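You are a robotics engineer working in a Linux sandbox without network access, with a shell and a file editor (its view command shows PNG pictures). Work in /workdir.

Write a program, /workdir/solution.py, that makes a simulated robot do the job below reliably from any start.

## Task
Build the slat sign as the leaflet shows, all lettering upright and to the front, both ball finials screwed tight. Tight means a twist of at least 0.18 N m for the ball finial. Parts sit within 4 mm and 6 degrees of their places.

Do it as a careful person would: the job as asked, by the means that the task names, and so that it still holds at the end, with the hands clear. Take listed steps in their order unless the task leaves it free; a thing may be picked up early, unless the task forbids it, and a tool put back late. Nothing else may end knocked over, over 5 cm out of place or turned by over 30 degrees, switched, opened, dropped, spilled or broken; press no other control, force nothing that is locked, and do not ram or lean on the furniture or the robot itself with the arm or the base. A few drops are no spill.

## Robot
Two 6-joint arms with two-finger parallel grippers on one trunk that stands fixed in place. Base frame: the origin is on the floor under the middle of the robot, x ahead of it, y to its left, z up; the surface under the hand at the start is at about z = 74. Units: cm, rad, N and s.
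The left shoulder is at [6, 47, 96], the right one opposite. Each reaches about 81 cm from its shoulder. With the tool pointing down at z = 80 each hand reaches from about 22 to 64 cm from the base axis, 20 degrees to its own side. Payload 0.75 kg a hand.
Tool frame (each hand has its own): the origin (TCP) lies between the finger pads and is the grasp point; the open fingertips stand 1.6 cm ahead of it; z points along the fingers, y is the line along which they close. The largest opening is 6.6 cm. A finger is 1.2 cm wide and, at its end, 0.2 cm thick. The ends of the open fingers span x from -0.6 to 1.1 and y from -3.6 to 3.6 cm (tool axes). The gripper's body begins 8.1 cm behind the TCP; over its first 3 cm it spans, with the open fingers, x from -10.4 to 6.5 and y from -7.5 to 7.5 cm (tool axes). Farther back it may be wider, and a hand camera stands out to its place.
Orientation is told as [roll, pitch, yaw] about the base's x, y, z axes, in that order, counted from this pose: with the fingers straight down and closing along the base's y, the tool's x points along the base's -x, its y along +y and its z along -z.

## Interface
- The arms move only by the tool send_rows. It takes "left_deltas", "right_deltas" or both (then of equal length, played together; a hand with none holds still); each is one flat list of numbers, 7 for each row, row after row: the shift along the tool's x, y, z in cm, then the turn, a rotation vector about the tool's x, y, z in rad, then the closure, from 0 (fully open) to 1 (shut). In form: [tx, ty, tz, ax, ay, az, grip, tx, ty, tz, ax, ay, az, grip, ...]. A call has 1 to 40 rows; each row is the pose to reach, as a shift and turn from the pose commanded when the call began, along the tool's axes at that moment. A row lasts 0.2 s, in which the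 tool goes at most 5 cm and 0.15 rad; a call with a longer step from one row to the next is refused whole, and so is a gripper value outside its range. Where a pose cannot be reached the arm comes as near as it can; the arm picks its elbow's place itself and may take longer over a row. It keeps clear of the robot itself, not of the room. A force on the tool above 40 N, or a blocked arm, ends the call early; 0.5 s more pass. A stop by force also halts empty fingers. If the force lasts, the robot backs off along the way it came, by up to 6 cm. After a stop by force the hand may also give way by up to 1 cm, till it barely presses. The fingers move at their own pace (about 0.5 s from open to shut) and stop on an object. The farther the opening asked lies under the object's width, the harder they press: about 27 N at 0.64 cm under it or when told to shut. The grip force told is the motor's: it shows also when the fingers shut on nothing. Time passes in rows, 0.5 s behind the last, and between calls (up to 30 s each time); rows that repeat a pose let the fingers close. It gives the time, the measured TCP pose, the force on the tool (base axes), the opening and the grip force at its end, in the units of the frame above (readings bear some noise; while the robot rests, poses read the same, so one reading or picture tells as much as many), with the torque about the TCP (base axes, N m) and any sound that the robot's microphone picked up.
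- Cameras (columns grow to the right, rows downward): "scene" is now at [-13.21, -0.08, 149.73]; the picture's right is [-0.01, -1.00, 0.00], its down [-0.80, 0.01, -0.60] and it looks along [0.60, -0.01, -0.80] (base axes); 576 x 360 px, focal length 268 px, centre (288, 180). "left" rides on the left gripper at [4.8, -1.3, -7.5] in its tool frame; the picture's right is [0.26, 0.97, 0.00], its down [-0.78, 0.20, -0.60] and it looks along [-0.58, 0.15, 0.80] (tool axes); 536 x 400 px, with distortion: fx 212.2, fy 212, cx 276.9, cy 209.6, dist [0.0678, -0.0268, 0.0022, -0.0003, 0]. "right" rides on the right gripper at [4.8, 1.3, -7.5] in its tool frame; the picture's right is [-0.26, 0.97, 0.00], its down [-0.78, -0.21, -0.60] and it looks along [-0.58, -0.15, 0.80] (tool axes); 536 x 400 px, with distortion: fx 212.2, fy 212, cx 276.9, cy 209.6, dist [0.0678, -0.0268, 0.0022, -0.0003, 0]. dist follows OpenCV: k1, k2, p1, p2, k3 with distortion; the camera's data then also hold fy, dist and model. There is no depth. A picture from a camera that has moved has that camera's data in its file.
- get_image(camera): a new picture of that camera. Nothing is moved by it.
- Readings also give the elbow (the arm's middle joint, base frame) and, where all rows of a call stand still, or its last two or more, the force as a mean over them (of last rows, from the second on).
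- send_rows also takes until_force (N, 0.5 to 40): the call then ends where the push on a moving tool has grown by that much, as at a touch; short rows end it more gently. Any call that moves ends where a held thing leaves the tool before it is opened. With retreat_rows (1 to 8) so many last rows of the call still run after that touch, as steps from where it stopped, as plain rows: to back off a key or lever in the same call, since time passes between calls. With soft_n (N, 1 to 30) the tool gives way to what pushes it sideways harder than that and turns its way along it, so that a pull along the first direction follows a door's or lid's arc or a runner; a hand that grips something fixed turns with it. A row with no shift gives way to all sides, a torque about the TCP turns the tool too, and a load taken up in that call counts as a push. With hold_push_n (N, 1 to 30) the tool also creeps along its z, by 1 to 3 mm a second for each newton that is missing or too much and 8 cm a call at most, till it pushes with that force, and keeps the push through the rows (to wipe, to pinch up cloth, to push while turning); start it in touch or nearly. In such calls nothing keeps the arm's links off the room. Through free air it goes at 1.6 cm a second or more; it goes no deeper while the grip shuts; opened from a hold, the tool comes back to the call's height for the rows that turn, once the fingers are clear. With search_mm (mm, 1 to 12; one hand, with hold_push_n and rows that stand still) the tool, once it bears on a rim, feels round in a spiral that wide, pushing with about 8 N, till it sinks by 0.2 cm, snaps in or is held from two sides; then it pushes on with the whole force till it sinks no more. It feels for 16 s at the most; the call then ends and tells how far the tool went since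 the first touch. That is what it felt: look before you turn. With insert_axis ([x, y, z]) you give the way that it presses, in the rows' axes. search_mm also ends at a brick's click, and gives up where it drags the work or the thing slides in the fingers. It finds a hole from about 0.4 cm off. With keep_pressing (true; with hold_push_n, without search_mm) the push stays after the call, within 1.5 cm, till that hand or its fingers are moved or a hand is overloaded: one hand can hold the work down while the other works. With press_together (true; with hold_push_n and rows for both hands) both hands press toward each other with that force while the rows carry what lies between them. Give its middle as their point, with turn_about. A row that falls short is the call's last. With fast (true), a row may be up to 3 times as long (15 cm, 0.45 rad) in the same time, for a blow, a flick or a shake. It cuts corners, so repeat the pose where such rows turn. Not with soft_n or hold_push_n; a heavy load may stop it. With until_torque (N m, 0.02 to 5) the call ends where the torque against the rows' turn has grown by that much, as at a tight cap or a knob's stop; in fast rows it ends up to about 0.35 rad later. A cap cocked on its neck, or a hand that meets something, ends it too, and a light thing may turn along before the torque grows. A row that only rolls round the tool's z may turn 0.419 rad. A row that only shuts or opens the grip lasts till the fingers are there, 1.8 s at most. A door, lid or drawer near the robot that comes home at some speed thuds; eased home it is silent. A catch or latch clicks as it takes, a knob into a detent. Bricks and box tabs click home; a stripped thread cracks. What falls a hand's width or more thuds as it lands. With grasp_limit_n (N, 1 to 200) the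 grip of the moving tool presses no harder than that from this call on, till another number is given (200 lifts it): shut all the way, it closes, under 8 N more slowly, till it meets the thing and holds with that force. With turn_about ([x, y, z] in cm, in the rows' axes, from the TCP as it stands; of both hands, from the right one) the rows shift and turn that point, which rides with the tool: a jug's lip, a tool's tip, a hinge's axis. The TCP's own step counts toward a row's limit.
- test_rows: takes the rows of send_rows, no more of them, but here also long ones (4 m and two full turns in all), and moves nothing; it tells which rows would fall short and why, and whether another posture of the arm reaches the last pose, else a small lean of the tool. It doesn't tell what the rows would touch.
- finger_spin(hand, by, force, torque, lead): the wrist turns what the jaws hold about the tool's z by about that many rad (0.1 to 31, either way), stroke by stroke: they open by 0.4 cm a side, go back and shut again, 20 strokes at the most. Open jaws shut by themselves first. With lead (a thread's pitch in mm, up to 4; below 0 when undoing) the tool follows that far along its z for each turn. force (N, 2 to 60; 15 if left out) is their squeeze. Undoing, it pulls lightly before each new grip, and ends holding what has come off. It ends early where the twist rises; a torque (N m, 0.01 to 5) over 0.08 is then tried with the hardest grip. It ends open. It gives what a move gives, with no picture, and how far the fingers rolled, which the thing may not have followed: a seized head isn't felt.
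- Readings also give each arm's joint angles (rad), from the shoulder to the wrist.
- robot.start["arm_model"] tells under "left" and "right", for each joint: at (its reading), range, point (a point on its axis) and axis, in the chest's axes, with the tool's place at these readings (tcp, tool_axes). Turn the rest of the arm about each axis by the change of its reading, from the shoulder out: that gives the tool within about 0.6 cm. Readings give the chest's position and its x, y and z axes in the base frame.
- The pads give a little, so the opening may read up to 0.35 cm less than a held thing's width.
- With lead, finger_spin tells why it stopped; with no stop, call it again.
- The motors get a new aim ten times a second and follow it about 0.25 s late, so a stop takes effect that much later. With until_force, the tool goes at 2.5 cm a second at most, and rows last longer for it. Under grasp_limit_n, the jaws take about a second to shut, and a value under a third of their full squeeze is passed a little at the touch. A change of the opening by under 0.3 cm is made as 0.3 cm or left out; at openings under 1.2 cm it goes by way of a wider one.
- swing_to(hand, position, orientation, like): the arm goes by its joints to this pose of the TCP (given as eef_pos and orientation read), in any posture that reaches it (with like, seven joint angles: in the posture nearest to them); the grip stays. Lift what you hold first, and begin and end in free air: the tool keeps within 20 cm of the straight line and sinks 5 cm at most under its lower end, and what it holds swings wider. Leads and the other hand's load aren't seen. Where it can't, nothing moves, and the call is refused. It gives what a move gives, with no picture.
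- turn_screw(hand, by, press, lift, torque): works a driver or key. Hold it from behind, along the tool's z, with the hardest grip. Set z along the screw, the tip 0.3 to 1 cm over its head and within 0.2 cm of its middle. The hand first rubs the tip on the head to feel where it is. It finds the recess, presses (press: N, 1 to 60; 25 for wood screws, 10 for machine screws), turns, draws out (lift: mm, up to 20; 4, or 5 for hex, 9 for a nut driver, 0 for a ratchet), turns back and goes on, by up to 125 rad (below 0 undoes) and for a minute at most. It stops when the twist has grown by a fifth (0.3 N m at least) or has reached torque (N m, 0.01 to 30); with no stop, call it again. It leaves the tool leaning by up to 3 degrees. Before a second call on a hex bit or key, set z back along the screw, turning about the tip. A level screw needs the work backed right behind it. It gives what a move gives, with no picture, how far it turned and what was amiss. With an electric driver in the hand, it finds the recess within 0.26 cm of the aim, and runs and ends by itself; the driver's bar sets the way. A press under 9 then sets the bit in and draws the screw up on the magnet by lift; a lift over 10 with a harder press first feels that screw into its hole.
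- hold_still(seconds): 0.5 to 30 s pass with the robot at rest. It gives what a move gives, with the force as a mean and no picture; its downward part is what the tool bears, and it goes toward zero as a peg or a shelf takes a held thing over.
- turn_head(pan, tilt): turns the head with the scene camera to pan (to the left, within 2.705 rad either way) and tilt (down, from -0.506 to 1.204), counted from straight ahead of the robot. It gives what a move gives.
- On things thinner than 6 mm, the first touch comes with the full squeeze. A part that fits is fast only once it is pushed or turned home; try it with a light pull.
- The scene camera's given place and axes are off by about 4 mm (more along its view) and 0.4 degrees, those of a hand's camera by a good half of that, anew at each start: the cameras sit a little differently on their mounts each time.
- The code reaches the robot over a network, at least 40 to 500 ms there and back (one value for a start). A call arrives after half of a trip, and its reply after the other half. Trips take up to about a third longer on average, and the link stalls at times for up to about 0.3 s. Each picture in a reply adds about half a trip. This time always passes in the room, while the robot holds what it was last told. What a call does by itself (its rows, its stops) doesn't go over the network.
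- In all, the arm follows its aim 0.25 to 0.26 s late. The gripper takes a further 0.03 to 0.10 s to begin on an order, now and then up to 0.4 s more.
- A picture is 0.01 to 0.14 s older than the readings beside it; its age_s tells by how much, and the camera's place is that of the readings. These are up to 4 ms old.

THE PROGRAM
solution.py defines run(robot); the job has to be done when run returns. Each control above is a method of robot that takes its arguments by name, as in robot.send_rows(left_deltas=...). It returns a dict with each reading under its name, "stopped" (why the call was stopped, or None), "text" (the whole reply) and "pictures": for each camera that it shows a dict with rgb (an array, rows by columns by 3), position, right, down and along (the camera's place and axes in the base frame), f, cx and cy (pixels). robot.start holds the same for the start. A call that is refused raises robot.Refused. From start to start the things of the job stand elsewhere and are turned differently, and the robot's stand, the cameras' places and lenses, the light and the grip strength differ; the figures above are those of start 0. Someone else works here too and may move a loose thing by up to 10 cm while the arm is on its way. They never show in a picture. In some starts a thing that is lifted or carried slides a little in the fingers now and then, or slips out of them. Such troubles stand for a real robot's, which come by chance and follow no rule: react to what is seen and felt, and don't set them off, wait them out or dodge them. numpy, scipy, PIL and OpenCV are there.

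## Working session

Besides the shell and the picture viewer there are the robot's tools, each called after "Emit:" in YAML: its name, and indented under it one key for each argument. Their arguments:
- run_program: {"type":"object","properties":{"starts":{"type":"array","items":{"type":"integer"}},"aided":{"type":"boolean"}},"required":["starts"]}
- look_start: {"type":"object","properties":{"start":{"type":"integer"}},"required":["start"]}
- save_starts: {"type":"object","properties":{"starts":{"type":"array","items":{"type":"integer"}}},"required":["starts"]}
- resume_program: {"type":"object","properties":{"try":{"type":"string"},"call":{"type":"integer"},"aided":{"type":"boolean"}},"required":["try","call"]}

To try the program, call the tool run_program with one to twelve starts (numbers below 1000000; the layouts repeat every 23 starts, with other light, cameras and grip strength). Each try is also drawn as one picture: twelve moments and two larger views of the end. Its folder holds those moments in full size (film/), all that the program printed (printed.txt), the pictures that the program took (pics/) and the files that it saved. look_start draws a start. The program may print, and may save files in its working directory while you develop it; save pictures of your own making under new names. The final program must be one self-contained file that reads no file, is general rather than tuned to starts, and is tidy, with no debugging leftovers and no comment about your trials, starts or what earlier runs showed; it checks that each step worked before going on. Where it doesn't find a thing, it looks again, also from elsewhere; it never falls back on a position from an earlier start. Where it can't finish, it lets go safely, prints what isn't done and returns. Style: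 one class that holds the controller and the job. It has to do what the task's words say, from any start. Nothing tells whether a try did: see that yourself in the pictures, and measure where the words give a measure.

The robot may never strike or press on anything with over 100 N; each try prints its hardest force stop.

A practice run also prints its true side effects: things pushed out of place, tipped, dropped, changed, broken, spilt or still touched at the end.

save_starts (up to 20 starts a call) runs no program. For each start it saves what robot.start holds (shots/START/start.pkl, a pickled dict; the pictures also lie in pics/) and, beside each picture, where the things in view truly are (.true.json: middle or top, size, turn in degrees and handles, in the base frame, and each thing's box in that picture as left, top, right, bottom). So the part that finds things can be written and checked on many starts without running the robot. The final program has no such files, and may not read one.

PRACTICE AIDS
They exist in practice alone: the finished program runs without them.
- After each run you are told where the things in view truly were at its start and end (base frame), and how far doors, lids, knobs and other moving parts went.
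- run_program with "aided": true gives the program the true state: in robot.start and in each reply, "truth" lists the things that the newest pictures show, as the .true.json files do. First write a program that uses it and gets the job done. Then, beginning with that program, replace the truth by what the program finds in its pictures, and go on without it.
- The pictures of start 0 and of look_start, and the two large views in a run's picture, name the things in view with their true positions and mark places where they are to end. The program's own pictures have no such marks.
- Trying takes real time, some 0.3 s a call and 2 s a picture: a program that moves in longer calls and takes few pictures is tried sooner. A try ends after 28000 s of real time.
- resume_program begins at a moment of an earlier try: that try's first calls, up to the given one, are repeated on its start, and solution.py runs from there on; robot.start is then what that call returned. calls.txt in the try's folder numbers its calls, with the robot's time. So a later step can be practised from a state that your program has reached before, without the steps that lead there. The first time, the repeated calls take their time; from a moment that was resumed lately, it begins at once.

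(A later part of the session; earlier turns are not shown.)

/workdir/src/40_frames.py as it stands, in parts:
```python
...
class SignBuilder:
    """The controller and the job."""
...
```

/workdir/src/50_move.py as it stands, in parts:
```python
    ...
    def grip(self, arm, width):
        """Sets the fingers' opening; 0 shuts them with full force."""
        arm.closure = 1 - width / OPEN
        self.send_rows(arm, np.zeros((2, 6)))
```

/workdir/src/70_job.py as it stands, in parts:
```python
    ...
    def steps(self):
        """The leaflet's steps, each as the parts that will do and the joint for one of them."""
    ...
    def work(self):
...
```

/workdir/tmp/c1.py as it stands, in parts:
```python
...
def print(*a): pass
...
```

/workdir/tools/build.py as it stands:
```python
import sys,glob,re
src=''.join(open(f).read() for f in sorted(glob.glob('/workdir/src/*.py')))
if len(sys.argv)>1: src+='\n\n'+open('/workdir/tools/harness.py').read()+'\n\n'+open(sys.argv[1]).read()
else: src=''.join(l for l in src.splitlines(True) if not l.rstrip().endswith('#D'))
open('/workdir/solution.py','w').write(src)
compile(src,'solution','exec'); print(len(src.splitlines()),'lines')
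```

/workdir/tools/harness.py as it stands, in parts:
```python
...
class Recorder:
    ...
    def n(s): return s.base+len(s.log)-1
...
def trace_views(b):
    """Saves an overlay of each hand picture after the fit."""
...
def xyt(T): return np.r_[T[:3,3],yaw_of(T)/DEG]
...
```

```bash
cd /workdir && cp -r src old/src_068 && cat > tmp/drop.py <<'E'
def inject(b,plan):
    inner=b.send_rows; st={'n':0}
    def send_rows(arm,steps):
        key=len(b.built)
        if arm.held and key in plan and np.abs(steps).max()>0.5:
            call,row=plan[key]
            if st['n']>=call:
                del plan[key]; st['n']=0
                inner(arm,steps[:row]); part,arm.held=arm.held,None
                print('#',b.robot.n(),'DROP',part.name,call,row,xyt(part.world))
                b.grip(arm,arm.hold.width+0.5); arm.held=part; b.grip(arm,0)
                return False
            st['n']+=1
        return inner(arm,steps)
    b.send_rows=send_rows
def main(robot):
    b=SignBuilder(robot); trace_views(b)
    rng=np.random.default_rng(int(abs(sum(robot.start['left_eef_pos']))*1000)+int(np.asarray(robot.start['pictures']['scene']['rgb']).sum()))
    keys=[2*rng.integers(3,6),1+2*rng.integers(4,6),12,rng.integers(13,15),15,16,17]
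    keep=rng.random(7)<[0.6,0.6,0.5,0.9,0.5,0.7,1]
    plan={int(k):((0,rng.integers(2,6)) if rng.random()<0.35 else (1,rng.integers(1,6))) for k,x in zip(keys,keep) if x}
    print('drops',plan); inject(b,plan); b.work()
    builtins.print('built',len(b.built))
E
python tools/build.py tmp/drop.py; grep -h "slipped out" -B3 runs/0{56,58,59,60,64}_*/dbg.txt | grep "STOPPED\|slipped\|held\|take" | cut -c1-100
```

```text
2457 lines
# 791 held 0.7 [ 0.25  0.05  3.07  0.03 -0.    0.  ] (1, array([0.92]), array([56]))
# 792 send_rows STOPPED stopped in row 13 (left hand): the held thing left the tool; the commanded p
# 792 TROUBLE the red slat slipped out
take cross rail left short [-0.08 -0.17  0.06] width 2.34 33.0
# 38 send_rows STOPPED stopped in row 7 (left hand): the held thing left the tool; the commanded pos
# 38 TROUBLE the cross rail slipped out
take blue slat left short [ 0.22  0.04 -0.05] width 0.67 33.0
# 473 held 0.67 [ 0.24 -0.    1.58  0.    0.01  0.  ] (0, array([0.77]), array([44]))
# 474 send_rows STOPPED stopped in row 8 (left hand): the held thing left the tool; the commanded po
# 474 TROUBLE the blue slat slipped out
take blue slat left short [ 0.11  0.05 -0.03] width 0.7 29.3
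# 444 send_rows STOPPED stopped in row 7 (left hand): the held thing left the tool; the commanded po
# 444 TROUBLE the blue slat slipped out
take cross rail right short [ 0.08  0.12 -0.02] width 2.35 24.1
# 818 held 2.35 [0.28 0.   1.52 0.   0.   0.  ] (1, array([0.83]), array([117]))
# 819 send_rows STOPPED stopped in row 6 (right hand): the held thing left the tool; the commanded p
# 819 TROUBLE the cross rail slipped out
take cross rail right short [-0.12  0.04 -0.1 ] width 2.31 32.8
# 38 held 2.31 [ 0.28  0.01  1.61  0.    0.   -0.  ] (0, array([0.68]), array([103]))
# 39 send_rows STOPPED stopped in row 19 (right hand): the held thing left the tool; the commanded p
# 39 TROUBLE the cross rail slipped out
take green slat left short [ 0.17  0.11 -0.06] width 0.68 32.8
# 383 send_rows STOPPED stopped in row 8 (left hand): the held thing left the tool; the commanded po
# 383 TROUBLE the green slat slipped out
take spacer right short [ 0.02  0.04 -0.02] width 0.69 30.2
# 425 held 0.69 [ 0.25 -0.01  1.6   0.01 -0.    0.  ] (0, array([0.68]), array([42]))
# 426 send_rows STOPPED stopped in row 8 (right hand): the held thing left the tool; the commanded p
# 426 TROUBLE the spacer slipped out
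take cross rail left short [ 0.13 -0.04  0.09] width 2.29 28.7
# 40 held 2.29 [ 0.23 -0.01  1.64  0.   -0.01 -0.  ] (0, array([0.72]), array([101]))
# 41 send_rows STOPPED stopped in row 11 (left hand): the held thing left the tool; the commanded po
# 41 TROUBLE the cross rail slipped out
```

```bash
cd /workdir && sed -i 's/(1,rng.integers(1,6))/(1,rng.integers(2,10))/; s/(0,rng.integers(2,6))/(0,rng.integers(3,7))/' tmp/drop.py && python tools/build.py tmp/drop.py
```

```text
2457 lines
```

Emit:
run_program:
  starts: [175,176,177,178,179,180,181,182,183,184,185,187]
  aided: true

```text
start 175: the program ran to its end; ended at 2180 s after 837 calls; force stops 0; side effects: none; picture: runs/068_start175/film.png
truly, at the start (base frame, cm): sign foot middle [54.0, 2.1, 75.8], turned -100.0 degrees; grooved post middle [66.4, 26.4, 86.5], turned -54.0 degrees; grooved post middle [71.1, 20.0, 86.5], turned 126.0 degrees; spacer strip middle [41.7, -21.6, 75.6], turned -89.0 degrees; green slat middle [53.1, 27.5, 75.9], turned -86.0 degrees; spacer strip middle [45.6, -21.5, 75.6], turned -89.0 degrees; blue slat middle [41.1, 26.7, 75.9], turned -86.0 degrees; spacer strip middle [49.5, -21.4, 75.6], turned -89.0 degrees; white slat middle [57.1, 27.8, 75.9], turned -86.0 degrees; spacer strip middle [53.4, -21.3, 75.6], turned -89.0 degrees; yellow slat middle [45.1, 27.0, 75.9], turned -86.0 degrees; spacer strip middle [57.3, -21.2, 75.6], turned -89.0 degrees; red slat middle [49.1, 27.3, 75.9], turned -86.0 degrees; cross rail middle [26.4, 0.3, 74.7], turned -84.0 degrees; red star middle [63.5, -24.9, 77.3], turned -91.0 degrees; white star middle [63.4, -31.8, 77.3], turned -91.0 degrees
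truly, at the end (base frame, cm): sign foot middle [32.4, -0.2, 75.8], turned -88.0 degrees; grooved post middle [32.2, 8.7, 86.9], turned -88.0 degrees; grooved post middle [32.7, -9.1, 86.9], turned 92.0 degrees; spacer strip middle [32.5, -0.2, 81.7], turned -88.0 degrees; green slat middle [32.5, -0.2, 79.8], turned -89.0 degrees; spacer strip middle [32.5, -0.3, 78.0], turned -88.0 degrees; blue slat middle [32.5, -0.1, 83.5], turned -88.0 degrees; spacer strip middle [43.7, -8.1, 75.0], turned -89.0 degrees; white slat middle [32.5, -0.2, 87.2], turned -88.0 degrees; spacer strip middle [32.4, -0.2, 85.3], turned -88.0 degrees; yellow slat middle [32.4, -0.1, 90.9], turned -88.0 degrees; spacer strip middle [32.5, -0.2, 89.0], turned -88.0 degrees; red slat middle [48.6, 27.3, 75.9], turned -88.0 degrees; cross rail middle [35.4, -40.0, 74.7], turned 150.0 degrees; red star middle [63.5, -24.9, 77.3], turned -91.0 degrees; white star middle [63.4, -31.8, 77.3], turned -91.0 degrees
built 10

start 176: the program ran to its end; ended at 4116 s after 1953 calls; force stops 0; side effects: none; picture: runs/068_start176/film.png
truly, at the start (base frame, cm): sign foot middle [55.9, -6.5, 75.8], turned -102.0 degrees; grooved post middle [68.7, 19.5, 86.5], turned -108.0 degrees; grooved post middle [66.2, 11.9, 86.5], turned 72.0 degrees; spacer strip middle [35.8, -30.5, 75.6], turned -108.0 degrees; green slat middle [48.1, 18.4, 75.9], turned -94.0 degrees; spacer strip middle [39.5, -31.7, 75.6], turned -108.0 degrees; blue slat middle [36.1, 19.2, 75.9], turned -94.0 degrees; spacer strip middle [43.2, -32.8, 75.6], turned -108.0 degrees; white slat middle [52.1, 18.1, 75.9], turned -94.0 degrees; spacer strip middle [46.9, -34.0, 75.6], turned -108.0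 degrees; yellow slat middle [40.1, 18.9, 75.9], turned -94.0 degrees; spacer strip middle [50.6, -35.2, 75.6], turned -108.0 degrees; red slat middle [44.1, 18.6, 75.9], turned -94.0 degrees; cross rail middle [33.7, 5.6, 74.7], turned -7.0 degrees; red star middle [63.8, -31.7, 77.3], turned -90.0 degrees; white star middle [63.8, -38.7, 77.3], turned -90.0 degrees
truly, at the end (base frame, cm): sign foot middle [29.3, -2.4, 75.8], turned -89.0 degrees; grooved post middle [29.2, 6.6, 86.9], turned -90.0 degrees; grooved post middle [29.5, -11.3, 86.9], turned 90.0 degrees; spacer strip middle [29.3, -2.3, 92.7], turned -89.0 degrees; green slat middle [29.4, -2.4, 79.8], turned -89.0 degrees; spacer strip middle [29.3, -2.3, 89.0], turned -89.0 degrees; blue slat middle [29.4, -2.4, 83.5], turned -89.0 degrees; spacer strip middle [29.4, -2.4, 78.0], turned -89.0 degrees; white slat middle [29.3, -2.3, 87.2], turned -89.0 degrees; spacer strip middle [29.3, -2.4, 85.4], turned 91.0 degrees; yellow slat middle [29.3, -2.3, 90.9], turned -89.0 degrees; spacer strip middle [29.3, -2.4, 81.7], turned 91.0 degrees; red slat middle [29.3, -2.3, 94.6], turned -89.0 degrees; cross rail middle [29.4, -2.4, 97.1], turned -90.0 degrees; red star middle [29.3, 2.4, 99.2], turned -90.0 degrees; white star middle [29.4, -2.4, 99.2], turned 91.0 degrees
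built 18

start 177: the program ran to its end; ended at 3620 s after 1716 calls; force stops 0; side effects: none; picture: runs/068_start177/film.png
truly, at the start (base frame, cm): sign foot middle [58.2, -4.8, 75.8], turned -93.0 degrees; grooved post middle [68.9, 19.7, 86.5], turned -62.0 degrees; grooved post middle [72.6, 12.7, 86.5], turned 118.0 degrees; spacer strip middle [43.0, -28.7, 75.6], turned -90.0 degrees; green slat middle [56.6, 18.4, 75.9], turned -82.0 degrees; spacer strip middle [46.9, -28.7, 75.6], turned -90.0 degrees; blue slat middle [44.7, 16.6, 75.9], turned -82.0 degrees; spacer strip middle [50.8, -28.7, 75.6], turned -90.0 degrees; white slat middle [60.5, 19.0, 75.9], turned -82.0 degrees; spacer strip middle [54.7, -28.7, 75.6], turned -90.0 degrees; yellow slat middle [48.7, 17.2, 75.9], turned -82.0 degrees; spacer strip middle [58.6, -28.6, 75.6], turned -90.0 degrees; red slat middle [52.6, 17.8, 75.9], turned -82.0 degrees; cross rail middle [30.2, -7.8, 74.7], turned -80.0 degrees; red star middle [63.8, -35.1, 77.3], turned -92.0 degrees; white star middle [63.6, -42.0, 77.3], turned -92.0 degrees
truly, at the end (base frame, cm): sign foot middle [32.6, -0.2, 75.8], turned -92.0 degrees; grooved post middle [32.9, 8.7, 86.9], turned -93.0 degrees; grooved post middle [32.4, -9.2, 86.9], turned 87.0 degrees; spacer strip middle [32.7, -0.2, 89.0], turned 89.0 degrees; green slat middle [32.6, -0.3, 79.8], turned -91.0 degrees; spacer strip middle [32.7, -0.2, 92.7], turned 89.0 degrees; blue slat middle [32.7, -0.3, 83.5], turned -92.0 degrees; spacer strip middle [32.7, -0.3, 85.3], turned -92.0 degrees; white slat middle [32.7, -0.3, 87.2], turned -91.0 degrees; spacer strip middle [32.7, -0.3, 81.7], turned -91.0 degrees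; yellow slat middle [32.7, -0.2, 90.9], turned -91.0 degrees; spacer strip middle [32.7, -0.2, 78.0], turned -92.0 degrees; red slat middle [32.7, -0.2, 94.6], turned -91.0 degrees; cross rail middle [32.7, -0.3, 97.1], turned 89.0 degrees; red star middle [32.8, 4.4, 99.2], turned -92.0 degrees; white star middle [32.7, -0.3, 99.2], turned -92.0 degrees
built 18

start 178: the program ran to its end; ended at 3246 s after 1712 calls; force stops 0; side effects: none; picture: runs/068_start178/film.png
truly, at the start (base frame, cm): sign foot middle [60.6, -6.6, 75.8], turned -111.0 degrees; grooved post middle [69.5, 22.0, 86.5], turned -102.0 degrees; grooved post middle [67.9, 14.2, 86.5], turned 78.0 degrees; spacer strip middle [37.3, -31.3, 75.6], turned -105.0 degrees; green slat middle [53.0, 17.8, 75.9], turned -89.0 degrees; spacer strip middle [41.1, -32.4, 75.6], turned -105.0 degrees; blue slat middle [41.0, 17.6, 75.9], turned -89.0 degrees; spacer strip middle [44.9, -33.4, 75.6], turned -105.0 degrees; white slat middle [57.0, 17.8, 75.9], turned -89.0 degrees; spacer strip middle [48.6, -34.4, 75.6], turned -105.0 degrees; yellow slat middle [45.0, 17.7, 75.9], turned -89.0 degrees; spacer strip middle [52.4, -35.4, 75.6], turned -105.0 degrees; red slat middle [49.0, 17.7, 75.9], turned -89.0 degrees; cross rail middle [47.1, -4.9, 74.7], turned -95.0 degrees; red star middle [58.6, -29.6, 77.3], turned -90.0 degrees; white star middle [58.6, -36.5, 77.3], turned -90.0 degrees
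truly, at the end (base frame, cm): sign foot middle [32.8, -2.0, 75.8], turned -90.0 degrees; grooved post middle [32.8, 6.9, 86.9], turned -89.0 degrees; grooved post middle [32.9, -10.9, 86.9], turned 89.0 degrees; spacer strip middle [32.9, -1.9, 78.0], turned 91.0 degrees; green slat middle [32.9, -1.9, 79.8], turned -90.0 degrees; spacer strip middle [32.9, -1.9, 92.7], turned 91.0 degrees; blue slat middle [32.9, -1.9, 83.5], turned -90.0 degrees; spacer strip middle [32.9, -2.0, 89.0], turned 91.0 degrees; white slat middle [32.9, -2.0, 87.2], turned -89.0 degrees; spacer strip middle [32.9, -2.0, 85.3], turned 90.0 degrees; yellow slat middle [32.9, -1.9, 90.9], turned -89.0 degrees; spacer strip middle [32.9, -2.0, 81.7], turned 90.0 degrees; red slat middle [32.9, -2.0, 94.6], turned -89.0 degrees; cross rail middle [33.0, -2.1, 97.1], turned -90.0 degrees; red star middle [57.5, -25.7, 77.6], turned -79.0 degrees; white star middle [58.5, -36.3, 77.3], turned -90.0 degrees
built 15

start 179: the program ran to its end; ended at 3822 s after 2035 calls; force stops 0; side effects: none; picture: runs/068_start179/film.png
truly, at the start (base frame, cm): sign foot middle [31.0, 13.1, 75.8], turned 90.0 degrees; grooved post middle [71.2, 24.3, 86.5], turned -83.0 degrees; grooved post middle [72.2, 16.3, 86.5], turned 97.0 degrees; spacer strip middle [39.2, -29.2, 75.6], turned -68.0 degrees; green slat middle [54.7, 17.8, 75.9], turned -90.0 degrees; spacer strip middle [42.8, -27.8, 75.6], turned -68.0 degrees; blue slat middle [42.7, 17.8, 75.9], turned -90.0 degrees; spacer strip middle [46.4, -26.3, 75.6], turned -68.0 degrees; white slat middle [58.7, 17.8, 75.9], turned -90.0 degrees; spacer strip middle [50.0, -24.9, 75.6], turned -68.0 degrees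; yellow slat middle [46.7, 17.8, 75.9], turned -90.0 degrees; spacer strip middle [53.6, -23.4, 75.6], turned -68.0 degrees; red slat middle [50.7, 17.8, 75.9], turned -90.0 degrees; cross rail middle [47.1, -3.2, 74.7], turned -93.0 degrees; red star middle [61.1, -26.1, 77.3], turned -89.0 degrees; white star middle [61.2, -33.1, 77.3], turned -89.0 degrees
truly, at the end (base frame, cm): sign foot middle [31.4, -0.1, 75.8], turned -94.0 degrees; grooved post middle [32.0, 8.8, 86.9], turned -95.0 degrees; grooved post middle [30.9, -9.0, 86.9], turned 85.0 degrees; spacer strip middle [31.5, -0.1, 85.3], turned -93.0 degrees; green slat middle [31.4, -0.1, 79.8], turned -93.0 degrees; spacer strip middle [31.4, -0.1, 89.0], turned 87.0 degrees; blue slat middle [31.5, -0.2, 83.5], turned -93.0 degrees; spacer strip middle [31.5, 0.0, 78.0], turned 86.0 degrees; white slat middle [31.4, -0.1, 87.2], turned -94.0 degrees; spacer strip middle [31.5, -0.1, 92.7], turned -93.0 degrees; yellow slat middle [31.5, -0.1, 90.9], turned -93.0 degrees; spacer strip middle [31.4, -0.1, 81.7], turned 87.0 degrees; red slat middle [31.5, -0.1, 94.6], turned -93.0 degrees; cross rail middle [31.5, -0.1, 97.1], turned 87.0 degrees; red star middle [31.8, 4.7, 99.2], turned -94.0 degrees; white star middle [31.5, -0.1, 99.2], turned -94.0 degrees
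built 17

start 180: the program ran to its end; ended at 4133 s after 1990 calls; force stops 1, the hardest at 40 N; side effects: none; picture: runs/068_start180/film.png
truly, at the start (base frame, cm): sign foot middle [60.8, -7.4, 75.8], turned -114.0 degrees; grooved post middle [72.7, 20.0, 86.5], turned -91.0 degrees; grooved post middle [72.5, 12.0, 86.5], turned 89.0 degrees; spacer strip middle [39.2, -34.2, 75.6], turned -91.0 degrees; green slat middle [42.3, 11.9, 75.9], turned -79.0 degrees; spacer strip middle [43.1, -34.2, 75.6], turned -91.0 degrees; blue slat middle [30.5, 9.6, 75.9], turned -79.0 degrees; spacer strip middle [47.0, -34.3, 75.6], turned -91.0 degrees; white slat middle [46.3, 12.7, 75.9], turned -79.0 degrees; spacer strip middle [50.9, -34.4, 75.6], turned -91.0 degrees; yellow slat middle [34.5, 10.4, 75.9], turned -79.0 degrees; spacer strip middle [54.8, -34.5, 75.6], turned -91.0 degrees; red slat middle [38.4, 11.2, 75.9], turned -79.0 degrees; cross rail middle [35.1, -18.3, 74.7], turned 10.0 degrees; red star middle [64.5, -31.1, 77.3], turned -93.0 degrees; white star middle [64.1, -38.1, 77.3], turned -93.0 degrees
truly, at the end (base frame, cm): sign foot middle [24.3, -3.4, 75.8], turned -89.0 degrees; grooved post middle [24.2, 5.5, 86.9], turned -90.0 degrees; grooved post middle [24.5, -12.3, 86.9], turned 89.0 degrees; spacer strip middle [24.4, -3.3, 78.0], turned 91.0 degrees; green slat middle [24.4, -3.4, 79.8], turned -89.0 degrees; spacer strip middle [24.4, -3.3, 85.3], turned -89.0 degrees; blue slat middle [24.4, -3.3, 83.5], turned -89.0 degrees; spacer strip middle [24.4, -3.3, 89.0], turned -89.0 degrees; white slat middle [24.4, -3.3, 87.2], turned -89.0 degrees; spacer strip middle [24.4, -3.3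, 92.7], turned 91.0 degrees; yellow slat middle [24.4, -3.3, 90.9], turned -89.0 degrees; spacer strip middle [24.4, -3.3, 81.7], turned 91.0 degrees; red slat middle [24.4, -3.3, 94.6], turned -89.0 degrees; cross rail middle [24.4, -3.5, 97.1], turned -88.0 degrees; red star middle [24.2, 1.4, 99.2], turned -88.0 degrees; white star middle [24.4, -3.0, 99.2], turned -87.0 degrees
built 18

start 181: the program ran to its end; ended at 3712 s after 2025 calls; force stops 2, the hardest at 48 N; side effects: none; picture: runs/068_start181/film.png
truly, at the start (base frame, cm): sign foot middle [57.6, -7.2, 75.8], turned -101.0 degrees; grooved post middle [70.1, 22.6, 86.5], turned -60.0 degrees; grooved post middle [74.2, 15.7, 86.5], turned 120.0 degrees; spacer strip middle [30.1, -24.0, 75.6], turned -96.0 degrees; green slat middle [53.0, 16.4, 75.9], turned -95.0 degrees; spacer strip middle [33.9, -24.5, 75.6], turned -96.0 degrees; blue slat middle [41.0, 17.5, 75.9], turned -95.0 degrees; spacer strip middle [37.8, -24.9, 75.6], turned -96.0 degrees; white slat middle [57.0, 16.1, 75.9], turned -95.0 degrees; spacer strip middle [41.7, -25.3, 75.6], turned -96.0 degrees; yellow slat middle [45.0, 17.1, 75.9], turned -95.0 degrees; spacer strip middle [45.6, -25.8, 75.6], turned -96.0 degrees; red slat middle [49.0, 16.8, 75.9], turned -95.0 degrees; cross rail middle [28.5, -2.8, 74.7], turned 56.0 degrees; red star middle [61.3, -30.0, 77.3], turned -88.0 degrees; white star middle [61.6, -36.9, 77.3], turned -88.0 degrees
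truly, at the end (base frame, cm): sign foot middle [31.5, -1.0, 75.8], turned -86.0 degrees; grooved post middle [31.0, 7.9, 86.9], turned -86.0 degrees; grooved post middle [32.2, -9.9, 86.9], turned 93.0 degrees; spacer strip middle [31.6, -0.9, 89.0], turned 94.0 degrees; green slat middle [31.6, -0.9, 79.8], turned -86.0 degrees; spacer strip middle [31.6, -0.9, 92.7], turned 94.0 degrees; blue slat middle [31.6, -1.0, 83.5], turned -86.0 degrees; spacer strip middle [31.6, -1.0, 85.4], turned -86.0 degrees; white slat middle [31.6, -0.9, 87.2], turned -86.0 degrees; spacer strip middle [31.6, -1.0, 81.7], turned -86.0 degrees; yellow slat middle [31.6, -0.9, 90.9], turned -86.0 degrees; spacer strip middle [31.6, -1.1, 78.0], turned -86.0 degrees; red slat middle [31.6, -0.9, 94.6], turned -86.0 degrees; cross rail middle [31.7, -1.0, 97.1], turned -86.0 degrees; red star middle [31.4, 3.8, 99.2], turned -86.0 degrees; white star middle [31.8, -1.1, 99.9], turned 93.0 degrees
built 18

start 182: the program ran to its end; ended at 3032 s after 1624 calls; force stops 0; side effects: none; picture: runs/068_start182/film.png
truly, at the start (base frame, cm): sign foot middle [59.7, 3.8, 75.8], turned 75.0 degrees; grooved post middle [67.6, 31.2, 86.5], turned -70.0 degrees; grooved post middle [70.4, 23.7, 86.5], turned 110.0 degrees; spacer strip middle [34.1, -20.3, 75.6], turned -109.0 degrees; green slat middle [55.2, 26.9, 75.9], turned -88.0 degrees; spacer strip middle [37.8, -21.6, 75.6], turned -109.0 degrees; blue slat middle [43.2, 26.4, 75.9], turned -88.0 degrees; spacer strip middle [41.4, -22.9, 75.6], turned -109.0 degrees; white slat middle [59.2, 27.1, 75.9], turned -88.0 degrees; spacer strip middle [45.1, -24.2, 75.6], turned -109.0 degrees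; yellow slat middle [47.2, 26.6, 75.9], turned -88.0 degrees; spacer strip middle [48.8, -25.5, 75.6], turned -109.0 degrees; red slat middle [51.2, 26.7, 75.9], turned -88.0 degrees; cross rail middle [48.6, 3.1, 74.7], turned -91.0 degrees; red star middle [59.9, -26.3, 77.3], turned -80.0 degrees; white star middle [61.1, -33.2, 77.3], turned -80.0 degrees
truly, at the end (base frame, cm): sign foot middle [30.3, -0.5, 75.8], turned -97.0 degrees; grooved post middle [31.4, 8.4, 86.9], turned -98.0 degrees; grooved post middle [29.1, -9.3, 87.0], turned 82.0 degrees; spacer strip middle [30.3, -0.4, 89.1], turned 83.0 degrees; green slat middle [30.3, -0.4, 79.9], turned -97.0 degrees; spacer strip middle [30.2, -0.5, 85.4], turned -97.0 degrees; blue slat middle [30.3, -0.5, 83.6], turned -97.0 degrees; spacer strip middle [30.2, -0.4, 92.8], turned 83.0 degrees; white slat middle [30.3, -0.4, 87.3], turned -97.0 degrees; spacer strip middle [30.3, -0.4, 78.1], turned -97.0 degrees; yellow slat middle [30.2, -0.4, 90.9], turned -97.0 degrees; spacer strip middle [30.3, -0.4, 81.7], turned -97.0 degrees; red slat middle [30.2, -0.4, 94.6], turned -97.0 degrees; cross rail middle [30.2, -0.4, 97.2], turned 83.0 degrees; red star middle [60.0, -29.1, 77.6], turned -80.0 degrees; white star middle [61.0, -33.2, 77.3], turned -80.0 degrees
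built 15

start 183: the program ran to its end; ended at 2175 s after 979 calls; force stops 0; side effects: none; picture: runs/068_start183/film.png
truly, at the start (base frame, cm): sign foot middle [55.2, 3.6, 75.8], turned -94.0 degrees; grooved post middle [71.6, 27.8, 86.5], turned -86.0 degrees; grooved post middle [72.2, 19.8, 86.5], turned 94.0 degrees; spacer strip middle [40.0, -27.0, 75.6], turned -79.0 degrees; green slat middle [49.2, 28.4, 75.9], turned -84.0 degrees; spacer strip middle [43.8, -26.3, 75.6], turned -79.0 degrees; blue slat middle [37.3, 27.1, 75.9], turned -84.0 degrees; spacer strip middle [47.6, -25.5, 75.6], turned -79.0 degrees; white slat middle [53.2, 28.8, 75.9], turned -84.0 degrees; spacer strip middle [51.5, -24.8, 75.6], turned -79.0 degrees; yellow slat middle [41.3, 27.5, 75.9], turned -84.0 degrees; spacer strip middle [55.3, -24.1, 75.6], turned -79.0 degrees; red slat middle [45.2, 27.9, 75.9], turned -84.0 degrees; cross rail middle [36.3, 5.6, 74.7], turned -94.0 degrees; red star middle [64.2, -24.9, 77.3], turned -98.0 degrees; white star middle [63.2, -31.8, 77.3], turned -98.0 degrees
truly, at the end (base frame, cm): sign foot middle [32.8, 0.0, 75.8], turned -87.0 degrees; grooved post middle [32.3, 8.9, 86.9], turned -87.0 degrees; grooved post middle [33.4, -8.9, 86.9], turned 93.0 degrees; spacer strip middle [32.8, -0.1, 89.0], turned -87.0 degrees; green slat middle [32.9, -0.1, 79.8], turned -87.0 degrees; spacer strip middle [32.9, 0.0, 81.7], turned -87.0 degrees; blue slat middle [32.8, 0.0, 83.5], turned -87.0 degrees; spacer strip middle [32.8, 0.0, 92.7], turned 93.0 degrees; white slat middle [32.9, 0.1, 87.2], turned -87.0 degrees; spacer strip middle [32.8, 0.0, 78.0], turned -87.0 degrees; yellow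 slat middle [32.8, -0.1, 90.9], turned -86.0 degrees; spacer strip middle [32.8, 0.0, 85.3], turned -86.0 degrees; red slat middle [59.4, 19.5, 74.4], turned -72.0 degrees; cross rail middle [27.9, 36.1, 74.7], turned -90.0 degrees; red star middle [64.2, -24.9, 77.3], turned -98.0 degrees; white star middle [63.2, -31.8, 77.3], turned -98.0 degrees
built 11

start 184: the program ran to its end; ended at 3787 s after 1798 calls; force stops 0; side effects: none; picture: runs/068_start184/film.png
truly, at the start (base frame, cm): sign foot middle [63.0, -7.2, 75.8], turned -77.0 degrees; grooved post middle [66.1, 19.7, 86.5], turned -79.0 degrees; grooved post middle [67.6, 11.8, 86.5], turned 101.0 degrees; spacer strip middle [37.9, -31.7, 75.6], turned -87.0 degrees; green slat middle [46.9, 15.3, 75.9], turned -80.0 degrees; spacer strip middle [41.8, -31.5, 75.6], turned -87.0 degrees; blue slat middle [35.1, 13.3, 75.9], turned -80.0 degrees; spacer strip middle [45.7, -31.2, 75.6], turned -87.0 degrees; white slat middle [50.8, 16.0, 75.9], turned -80.0 degrees; spacer strip middle [49.6, -31.0, 75.6], turned -87.0 degrees; yellow slat middle [39.0, 14.0, 75.9], turned -80.0 degrees; spacer strip middle [53.5, -30.8, 75.6], turned -87.0 degrees; red slat middle [42.9, 14.7, 75.9], turned -80.0 degrees; cross rail middle [50.2, -6.5, 74.7], turned -99.0 degrees; red star middle [64.0, -33.4, 77.3], turned -77.0 degrees; white star middle [65.6, -40.2, 77.3], turned -77.0 degrees
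truly, at the end (base frame, cm): sign foot middle [28.4, -0.2, 75.8], turned -80.0 degrees; grooved post middle [26.9, 8.6, 86.9], turned -81.0 degrees; grooved post middle [29.9, -9.0, 86.9], turned 99.0 degrees; spacer strip middle [28.4, -0.2, 85.3], turned -80.0 degrees; green slat middle [28.4, -0.1, 79.8], turned -80.0 degrees; spacer strip middle [28.4, -0.1, 78.0], turned -80.0 degrees; blue slat middle [28.4, -0.1, 83.5], turned -80.0 degrees; spacer strip middle [28.4, -0.1, 89.0], turned -80.0 degrees; white slat middle [28.4, -0.1, 87.2], turned -80.0 degrees; spacer strip middle [28.4, -0.1, 81.7], turned -80.0 degrees; yellow slat middle [28.4, -0.1, 90.9], turned -80.0 degrees; spacer strip middle [28.4, -0.1, 92.7], turned -80.0 degrees; red slat middle [28.4, -0.1, 94.6], turned -80.0 degrees; cross rail middle [28.5, -0.2, 97.1], turned 99.0 degrees; red star middle [27.7, 4.5, 99.2], turned -81.0 degrees; white star middle [28.7, -0.5, 99.5], turned -80.0 degrees
built 18

start 185: the program ran to its end; ended at 4618 s after 2063 calls; force stops 0; side effects: none; picture: runs/068_start185/film.png
truly, at the start (base frame, cm): sign foot middle [61.6, -6.3, 75.8], turned 67.0 degrees; grooved post middle [65.9, 20.2, 86.5], turned -71.0 degrees; grooved post middle [68.4, 12.6, 86.5], turned 109.0 degrees; spacer strip middle [43.0, -34.2, 75.6], turned -104.0 degrees; green slat middle [47.8, 17.4, 75.9], turned -80.0 degrees; spacer strip middle [46.8, -35.1, 75.6], turned -104.0 degrees; blue slat middle [36.0, 15.4, 75.9], turned -80.0 degrees; spacer strip middle [50.6, -36.1, 75.6], turned -104.0 degrees; white slat middle [51.8, 18.1, 75.9], turned -80.0 degrees; spacer strip middle [54.4, -37.0, 75.6], turned -104.0 degrees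; yellow slat middle [39.9, 16.1, 75.9], turned -80.0 degrees; spacer strip middle [58.2, -38.0, 75.6], turned -104.0 degrees; red slat middle [43.9, 16.7, 75.9], turned -80.0 degrees; cross rail middle [24.6, -18.7, 74.7], turned 102.0 degrees; red star middle [65.3, -31.0, 77.3], turned -90.0 degrees; white star middle [65.4, -38.0, 77.3], turned -90.0 degrees
truly, at the end (base frame, cm): sign foot middle [33.3, 2.2, 75.8], turned -58.0 degrees; grooved post middle [28.5, 9.7, 86.9], turned -58.0 degrees; grooved post middle [38.1, -5.3, 86.9], turned 122.0 degrees; spacer strip middle [33.3, 2.3, 92.7], turned -58.0 degrees; green slat middle [33.3, 2.3, 79.8], turned -58.0 degrees; spacer strip middle [33.3, 2.3, 89.0], turned -58.0 degrees; blue slat middle [33.3, 2.3, 83.5], turned -58.0 degrees; spacer strip middle [33.3, 2.2, 78.0], turned 123.0 degrees; white slat middle [33.3, 2.3, 87.2], turned -58.0 degrees; spacer strip middle [33.3, 2.3, 81.7], turned 122.0 degrees; yellow slat middle [33.3, 2.3, 90.9], turned -58.0 degrees; spacer strip middle [33.3, 2.3, 85.3], turned 122.0 degrees; red slat middle [33.3, 2.3, 94.6], turned -58.0 degrees; cross rail middle [33.4, 2.2, 97.1], turned 123.0 degrees; red star middle [72.1, -26.3, 76.0], turned -69.0 degrees; white star middle [65.8, -38.0, 77.3], turned -92.0 degrees
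built 15

start 187: the program ran to its end; ended at 4466 s after 1993 calls; force stops 1, the hardest at 40 N; side effects: none; picture: runs/068_start187/film.png
truly, at the start (base frame, cm): sign foot middle [53.4, 5.0, 75.8], turned -93.0 degrees; grooved post middle [67.9, 31.2, 86.5], turned -111.0 degrees; grooved post middle [65.0, 23.7, 86.5], turned 69.0 degrees; spacer strip middle [29.9, -21.5, 75.6], turned -79.0 degrees; green slat middle [45.8, 28.7, 75.9], turned -86.0 degrees; spacer strip middle [33.7, -20.7, 75.6], turned -79.0 degrees; blue slat middle [33.8, 27.9, 75.9], turned -86.0 degrees; spacer strip middle [37.6, -20.0, 75.6], turned -79.0 degrees; white slat middle [49.7, 29.0, 75.9], turned -86.0 degrees; spacer strip middle [41.4, -19.2, 75.6], turned -79.0 degrees; yellow slat middle [37.8, 28.2, 75.9], turned -86.0 degrees; spacer strip middle [45.2, -18.5, 75.6], turned -79.0 degrees; red slat middle [41.8, 28.5, 75.9], turned -86.0 degrees; cross rail middle [31.9, 5.4, 74.7], turned -90.0 degrees; red star middle [56.0, -26.7, 77.3], turned -56.0 degrees; blue star middle [52.1, -21.0, 77.3], turned -56.0 degrees
truly, at the end (base frame, cm): sign foot middle [32.6, 1.8, 75.8], turned -90.0 degrees; grooved post middle [32.7, 10.7, 86.9], turned -91.0 degrees; grooved post middle [32.6, -7.1, 86.9], turned 89.0 degrees; spacer strip middle [32.6, 1.8, 81.7], turned 90.0 degrees; green slat middle [32.7, 1.8, 79.8], turned -90.0 degrees; spacer strip middle [32.7, 1.8, 85.3], turned -90.0 degrees; blue slat middle [32.7, 1.8, 83.5], turned -90.0 degrees; spacer strip middle [32.7, 1.8, 92.7], turned -90.0 degrees; white slat middle [32.7, 1.8, 87.2], turned -90.0 degrees; spacer strip middle [32.7, 1.8, 89.0], turned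 90.0 degrees; yellow slat middle [32.7, 1.8, 90.9], turned -90.0 degrees; spacer strip middle [32.7, 1.7, 78.0], turned -90.0 degrees; red slat middle [32.7, 1.8, 94.6], turned -90.0 degrees; cross rail middle [32.7, 1.7, 97.1], turned -90.0 degrees; red star middle [32.7, 6.6, 99.2], turned 90.0 degrees; white star middle [32.6, 1.8, 99.2], turned 90.0 degrees
built 18
```

```bash
cd /workdir; for r in runs/068_*; do echo "== ${r: -3}"; grep "DROP\|TROUBLE\|STOPPED\|sought\|checkpoint 1[0-8] " $r/dbg.txt | grep -v "sought foot\|slipped out" | sed 's/== checkpoint \([0-9]*\).*/cp\1/; s/send_rows STOPPED.*/STOP/; s/  */ /g; s/TROUBLE //' | cut -c1-75 | awk '{k=$0; sub(/^# [0-9]+ /,"",k); sub(/\[.*/,"",k); c[k]++; if(c[k]<=2) print}' | tr '\n' ';' | sed 's/;# \([0-9]*\) DROP/\n  \1 DROP/g; s/# //g'; echo; done
```

```text
== 175
613 DROP spacer 1 9 [ 44.16 -7.79 90.73 -88.54];627 sought spacer [36.65 1.54 74.69 -0.11 0.11 -1.53] None
  686 DROP yellow slat 0 6 [ 44.93 27.44 78.65 -87.04];698 sought yellow slat [45.03 27.34 74.48 0. -0. -1.52] slat rack;cp10;751 no hand can take the spacer;761 sought spacer [36.66 1.54 74.69 -0.11 0.11 -1.53] None;761 no hand can take the spacer;
== 176
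cp10
  758 DROP spacer 1 5 [ 37.51 -26.86 82.4 -102.42];770 sought spacer [ 36.95 -25.93 75.14 0.01 0.01 -1.77] None;cp11
  832 DROP red slat 1 5 [ 43.03 12.81 83.24 -100.14];844 sought red slat [47.09 10.99 73.46 0.14 0.13 -1.4 ] None;856 the fingers missed the red slat;867 sought red slat [47.38 10.99 73.09 0.12 0.09 -1.47] None;879 the fingers missed the red slat;cp12;cp13
  1135 DROP finial 1 3 [32.74 32.89 79.47 93.74];1151 sought finial [21.68 30.5 75.3 1.17 1.26 1.26] None;cp14;cp15;cp16
  1741 DROP white star 1 4 [ 63.41 -33.48 82.83 -87.81];1758 sought white star [ 60.81 -33.17 74.22 -1.35 -1.01 1. ] None;1770 the fingers missed the white star;1785 sought white star [ 61.34 -33.59 74.18 -1.37 -1.01 0.97] None;cp17
  1876 DROP blue star 0 3 [ 64.08 -25.18 77.28 -87.75];cp18;
== 177
cp10;cp11;cp12;cp13
  963 DROP finial 1 4 [33.96 29.92 80.23 99.93];986 sought finial [49.89 29.31 74.78 1.1 -0.78 -1.05] None;cp14;cp15;cp16
  1560 DROP white star 0 4 [ 62.85 -42.06 78.26 -90.68];1626 a move is out of reach;1639 sought white star [32.21 -0.43 97.74 0.01 -0.01 -1.6 ] cross rail;cp17
  1651 DROP blue star 0 6 [ 63.44 -28.06 78.06 -91.02];cp18;
== 178
518 DROP spacer 0 5 [ 48.02 -34.54 77.46 -105.12];530 sought spacer [ 48.07 -34.59 75.21 0.03 -0.04 -1.84] spacer rack;cp10;cp11;cp12;cp13;cp14
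  1201 DROP finial 1 3 [ 29.44 -22.44 79.02 71.27];1217 sought finial [ 20.45 -28.9 74.78 0.82 1.22 1.65] None;cp15
  1474 DROP red star 1 6 [ 57. -22.92 87.54 -84.86];1496 sought red star [ 54.9 -23.48 75.23 0.05 -0.01 -1.89] None;1500 the red star is not where it was;1508 sought red star [ 58.07 -22.79 75.69 -0.02 -0.01 -1.56] None;1526 the fingers missed the red star;1598 the red star is not in its place;1645 the red star is not where it was;
== 179
83 the finial is not where it was;93 sought finial [53.72 -4.61 74. 0. -0. -0. ] None;cp10;cp11;cp12
  939 DROP cross rail 0 6 [ 31.65 -38.19 76.97 121.06];951 sought cross rail [ 31.53 -38.14 74. 0. -0. 2.1 ] None;cp13;cp14
  1310 DROP finial 0 4 [ 45.33 -43.91 76.52 150.55];1326 sought finial [ 43.39 -47.87 77.2 -3.14 0.01 0. ] None;cp15;cp16;cp17
  1907 DROP blue star 1 4 [ 58.36 -16.42 82.24 -87.62];1926 sought blue star [ 62.28 -15.87 74.33 -0.77 1.74 -1.74] None;1926 no hand can take the blue star;1940 sought blue star [ 62.29 -15.91 74.36 -0.77 1.75 -1.72] None;1940 no hand can take the blue star;
== 180
32 the cross rail is not where it was;40 sought cross rail [ 27.15 -19.43 74.03 -0.02 -0.01 -2.97] None;242 STOP;cp10;cp11
  1050 DROP red slat 1 5 [ 41.07 5.83 85.33 -78.35];1068 sought red slat [52.8 8.79 74.4 1.28 -1.1 -1.1 ] None;cp12
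  1123 DROP cross rail 0 6 [ 29.37 -36.1 76.97 88.15];1135 sought cross rail [ 29.91 -36.16 74. -0. 0. 1.46] None;cp13;cp14;cp15;cp16
  1797 DROP white star 0 4 [ 64.1 -38.17 78.47 -91.83];1813 the white star did not stay put;1821 sought white star [ 37.48 -21.57 75.1 0. -0. -0.04] None;1828 the white star is not where it was;1840 sought white star [ 36.02 -21.5 75.1 0. -0. -0.08] None;cp17
  1908 DROP blue star 1 3 [ 63.51 -23.21 79.46 -90.69];1922 sought blue star [ 63.7 -27.63 75.8 0.01 0.04 -1.6 ] None;cp18;
== 181
cp10;cp11;cp12
  966 DROP cross rail 0 4 [ 33.69 -43.92 76.96 150.64];978 sought cross rail [ 33.77 -43.86 74. 0. -0. 2.66] None;cp13
  1045 DROP finial 1 2 [ 32.37 36.94 78.97 -178.76];1061 sought finial [39.37 30.97 74. 0. -0. 0. ] None;1077 STOP;1078 the fingers missed the finial;1088 sought finial [39.2 30.94 74. -0. -0. 0. ] None;1104 STOP;1105 the fingers missed the finial;cp14;cp15;cp16
  1752 DROP white star 1 7 [ 61.26 -26.93 88.62 -90.32];1766 sought white star [ 60.63 -18.51 75.1 -0. -0. -1.74] None;1771 the white star is not where it was;1781 sought white star [ 60.91 -18.18 75.1 0. -0. -1.48] None;1788 the white star is not where it was;cp17
  1875 DROP blue star 1 7 [ 56.15 -17.82 87. -79.69];1892 sought blue star [ 61.12 -17.79 74.4 -1.19 1.23 -1.23] None;1927 the fingers missed the blue star;1941 sought blue star [ 43.71 -45.39 74.4 -1.43 -0.78 0.78] None;cp18;
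== 182
677 DROP yellow slat 0 3 [ 46.91 26.88 76.34 -88.91];690 sought yellow slat [47.03 26.75 74.49 0. -0.01 -1.54] slat rack;cp10
  758 DROP spacer 1 2 [ 42.23 -22.31 78.75 -116.15];770 sought spacer [ 41.76 -22.41 75.2 -0. 0.01 -2.01] spacer rack;cp11;cp12;cp13;cp14
  1206 DROP finial 1 7 [ 43.87 -35.18 82.78 178.53];1222 sought finial [ 35.32 -40.23 74.78 1.26 0.19 0.26] None;cp15
  1484 DROP red star 1 4 [ 59.39 -25.24 83.97 -80.09];1497 sought red star [ 60.47 -30.46 75.98 0.05 0.07 -1.32] None;1504 the red star is not where it was;1513 sought red star [ 60.47 -30.56 75.91 0.06 0.05 -1.32] None;1520 the red star is not where it was;
== 183
33 the cross rail is not where it was;43 sought cross rail [32.86 9.18 74. 0. -0. -1.61] None
  526 DROP spacer 0 6 [ 54.91 -24.37 77.19 -78.46];538 sought spacer [ 54.91 -24.41 75.23 0.02 -0.02 -1.38] spacer rack;cp10;cp11
  789 DROP red slat 1 9 [ 48.15 19.44 87.75 -86.95];802 sought red slat [50.66 18.03 73.65 0.22 0.12 -1.58] None;812 the fingers missed the red slat;823 sought red slat [51.24 17.91 72.81 0.17 0.02 -1.55] None;835 the fingers missed the red slat;927 the red slat is not where it was;
== 184
cp10
  784 DROP spacer 0 4 [ 53.37 -31.03 77.36 -86.85];796 sought spacer [ 53.85 -30.92 75.25 -0.03 0.03 -1.45] spacer rack;cp11;cp12
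  913 DROP cross rail 1 9 [ 31.88 -26.46 82.34 130.52];925 sought cross rail [ 32.16 -26.14 74.22 -0.04 -0.01 2.2 ] None;cp13;cp14
  1245 DROP finial 1 5 [ 37.13 -40.53 80.32 55. ];1261 sought finial [ 41.61 -41.56 76.68 0.91 -2.48 -1.1 ] None;cp15;cp16
  1610 DROP white star 0 6 [ 65.91 -40.36 78.41 -76.67];1623 sought white star [ 66.79 -36.33 75.85 0.15 -0.17 -1.81] None;1627 the white star is not where it was;1637 sought white star [ 66.07 -36.19 75.68 -0.02 0.01 -1.68] None;cp17
  1712 DROP blue star 0 4 [ 62.8 -26.79 78. -78.11];cp18;
== 185
373 the spacer turned in the hand;399 a part lay askew in the hand;407 sought spacer [ 35.98 -33.98 74. -0. -0. 1.58] None;cp10;cp11;cp12
  933 DROP cross rail 0 5 [ 31.9 -40.05 76.93 89.82];945 sought cross rail [ 32.12 -39.76 74. 0. 0. 1.58] None;cp13;cp14
  1264 DROP finial 1 2 [ 34.58 -20.77 79.87 -85.5 ];1280 sought finial [ 39.08 -28.42 74.78 0.54 -1.51 -2.04] None;cp15
  1551 DROP red star 1 5 [ 64.16 -28.14 85.3 -90.31];1622 the red star is lost;1687 the red star is lost;1699 sought red star [43.11 33.21 75.1 0. 0. 0.37] None;1703 the red star is not where it was;1803 sought red star [ 65.46 -24.23 75.1 0. -0. 1.51] None;1877 the red star is not in its place;2035 the red star is not where it was;
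== 187
cp10;cp11;cp12
  917 DROP cross rail 0 4 [ 35.92 -38.24 77.11 0.78];929 sought cross rail [ 35.91 -38.28 74. 0. -0. 0.04] None;cp13;cp14
  1252 DROP finial 1 7 [ 47.75 -34.89 82.92 -150.4 ];1268 sought finial [ 40.04 -43.82 74.78 0.5 1.54 2.08] None;cp15
  1545 DROP red star 1 3 [ 56.19 -27.33 82.26 -55.94];1563 sought red star [ 53.83 -32.18 74.4 -1.46 -0.69 0.69] None;cp16
  1660 DROP white star 1 5 [ 59.8 -25.9 82.42 -65.58];1678 sought white star [ 61.21 -26.17 75.26 -0.74 -1.71 1.76] None;1691 STOP;1691 the fingers missed the white star;1706 sought white star [ 62.15 -26.75 74.24 -0.86 -1.68 1.61] None;1720 STOP;cp17
  1851 DROP blue star 1 7 [ 49.37 -12.63 92.38 -58.48];1869 sought blue star [ 49.35 -18.33 74.39 -1.36 -0.93 0.95] None;cp18;
```

```bash
cd /workdir && sed -n '/789 DROP/,/# 835 TROUBLE/p' runs/068_start183/dbg.txt | cut -c1-150; sed -n '/613 DROP/,/# 627 sought/p' runs/068_start175/dbg.txt | cut -c1-150; ls runs/068_start183/v0[78]* | tail -32 | head -16 | tr '\n' ' '; ls runs/068_start176/v08[3-9]* runs/068_start175/v06[12]* | tr '\n' ' '
```

```text
# 789 DROP red slat 1 9 [ 48.15  19.44  87.75 -86.95]
# 790 send_rows heard: thud
# 791 TROUBLE the red slat slipped out
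== checkpoint trouble791 call 791 cpu 183 MB 345
   option 1.0 0.726 True [50.66 18.02 73.75  0.22  0.11 -1.58]
   option 0.922 0.678 True [50.63 18.36 74.44  0.05 -0.06 -1.6 ]
   option 0.889 0.521 True [50.6  17.4  74.41  0.05 -0.05 -1.6 ]
   option 0.608 0.887 True [50.18 17.64 75.48 -1.09  1.26 -1.14]
   option 0.465 0.873 True [50.2  17.66 75.26 -1.12  1.26 -1.16]
   option 0.46 0.868 True [50.22 17.72 75.11 -1.16  1.25 -1.19]
   option 0.608 0.889 True [53.07 17.57 75.47  1.3  -1.18 -1.3 ]
   option 0.465 0.872 True [53.1  17.61 75.26  1.27 -1.19 -1.29]
   option 0.46 0.866 True [53.12 17.65 75.12  1.24 -1.2  -1.27]
   option 0.77 0.574 True [50.44 18.36 75.1  -0.61  0.63 -1.51]
   option 0.65 0.567 True [50.42 17.61 74.91 -0.54  0.71 -1.46]
   option 0.609 0.619 True [50.4  17.6  75.17 -0.5   0.72 -1.44]
   option 0.77 0.793 True [52.18 18.26 75.14  0.5  -0.53 -1.54]
   option 0.65 0.702 True [52.2  17.64 74.83  0.61 -0.46 -1.56]
   option 0.609 0.751 True [52.2  18.24 75.03  0.51 -0.55 -1.54]
# 802 sought red slat [50.66 18.03 73.65  0.22  0.12 -1.58] None
plan red slat left [ 0.    0.    1.7   3.14 -0.    0.14] 0.949
# 806 near red slat 11 (3, array([0.63]), array([45]))
# 809 near red slat 4.5 (0, array([0.54]), array([26]))
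take red slat left short [-0.4   0.45 -1.14] width 0.0 26.3
# 812 TROUBLE the fingers missed the red slat
== checkpoint trouble812 call 812 cpu 187 MB 345
   suspect ['hand', 'hand', 'red slat'] [75] [0.22] [0.62] [array([-0.15, -0.  , -0.02, -0.  , -0.01,  0.01]), array([ 0., -0.,  0.,  0., -0., -0.]), 
# 823 sought red slat [51.24 17.91 72.81  0.17  0.02 -1.55] None
plan red slat left [0.   0.   1.7  0.   2.97 0.  ] 1.298
# 827 near red slat 11 (1, array([0.68]), array([59]))
# 830 near red slat 4.5 (1, array([0.64]), array([75]))
take red slat left short [-0.38  0.45 -1.08] width 0.0 25.9
# 835 TROUBLE the fingers missed the red slat
# 613 DROP spacer 1 9 [ 44.16  -7.79  90.73 -88.54]
# 614 send_rows heard: thud
# 615 TROUBLE the spacer slipped out
== checkpoint trouble615 call 615 cpu 139 MB 350
   option 0.951 0.736 True [44.1  -8.1  74.62  0.    0.   -1.54]
   option 0.888 0.912 True [36.64  1.54 74.69 -0.11  0.11 -1.53]
# 627 sought spacer [36.65  1.54 74.69 -0.11  0.11 -1.53] None
runs/068_start183/v0704.jpg runs/068_start183/v0706.jpg runs/068_start183/v0712.jpg runs/068_start183/v0718.jpg runs/068_start183/v0724.jpg runs/068_start183/v0730.jpg runs/068_start183/v0733.jpg runs/068_start183/v0740.jpg runs/068_start183/v0743.jpg runs/068_start183/v0748.jpg runs/068_start183/v0751.jpg runs/068_start183/v0753.jpg runs/068_start183/v0762.jpg runs/068_start183/v0768.jpg runs/068_start183/v0773.jpg runs/068_start183/v0779.jpg runs/068_start175/v0612.jpg runs/068_start175/v0627.jpg runs/068_start176/v0831.jpg runs/068_start176/v0844.jpg runs/068_start176/v0848.jpg runs/068_start176/v0851.jpg runs/068_start176/v0867.jpg runs/068_start176/v0871.jpg runs/068_start176/v0874.jpg runs/068_start176/v0890.jpg runs/068_start176/v0895.jpg runs/068_start176/v0898.jpg 
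```

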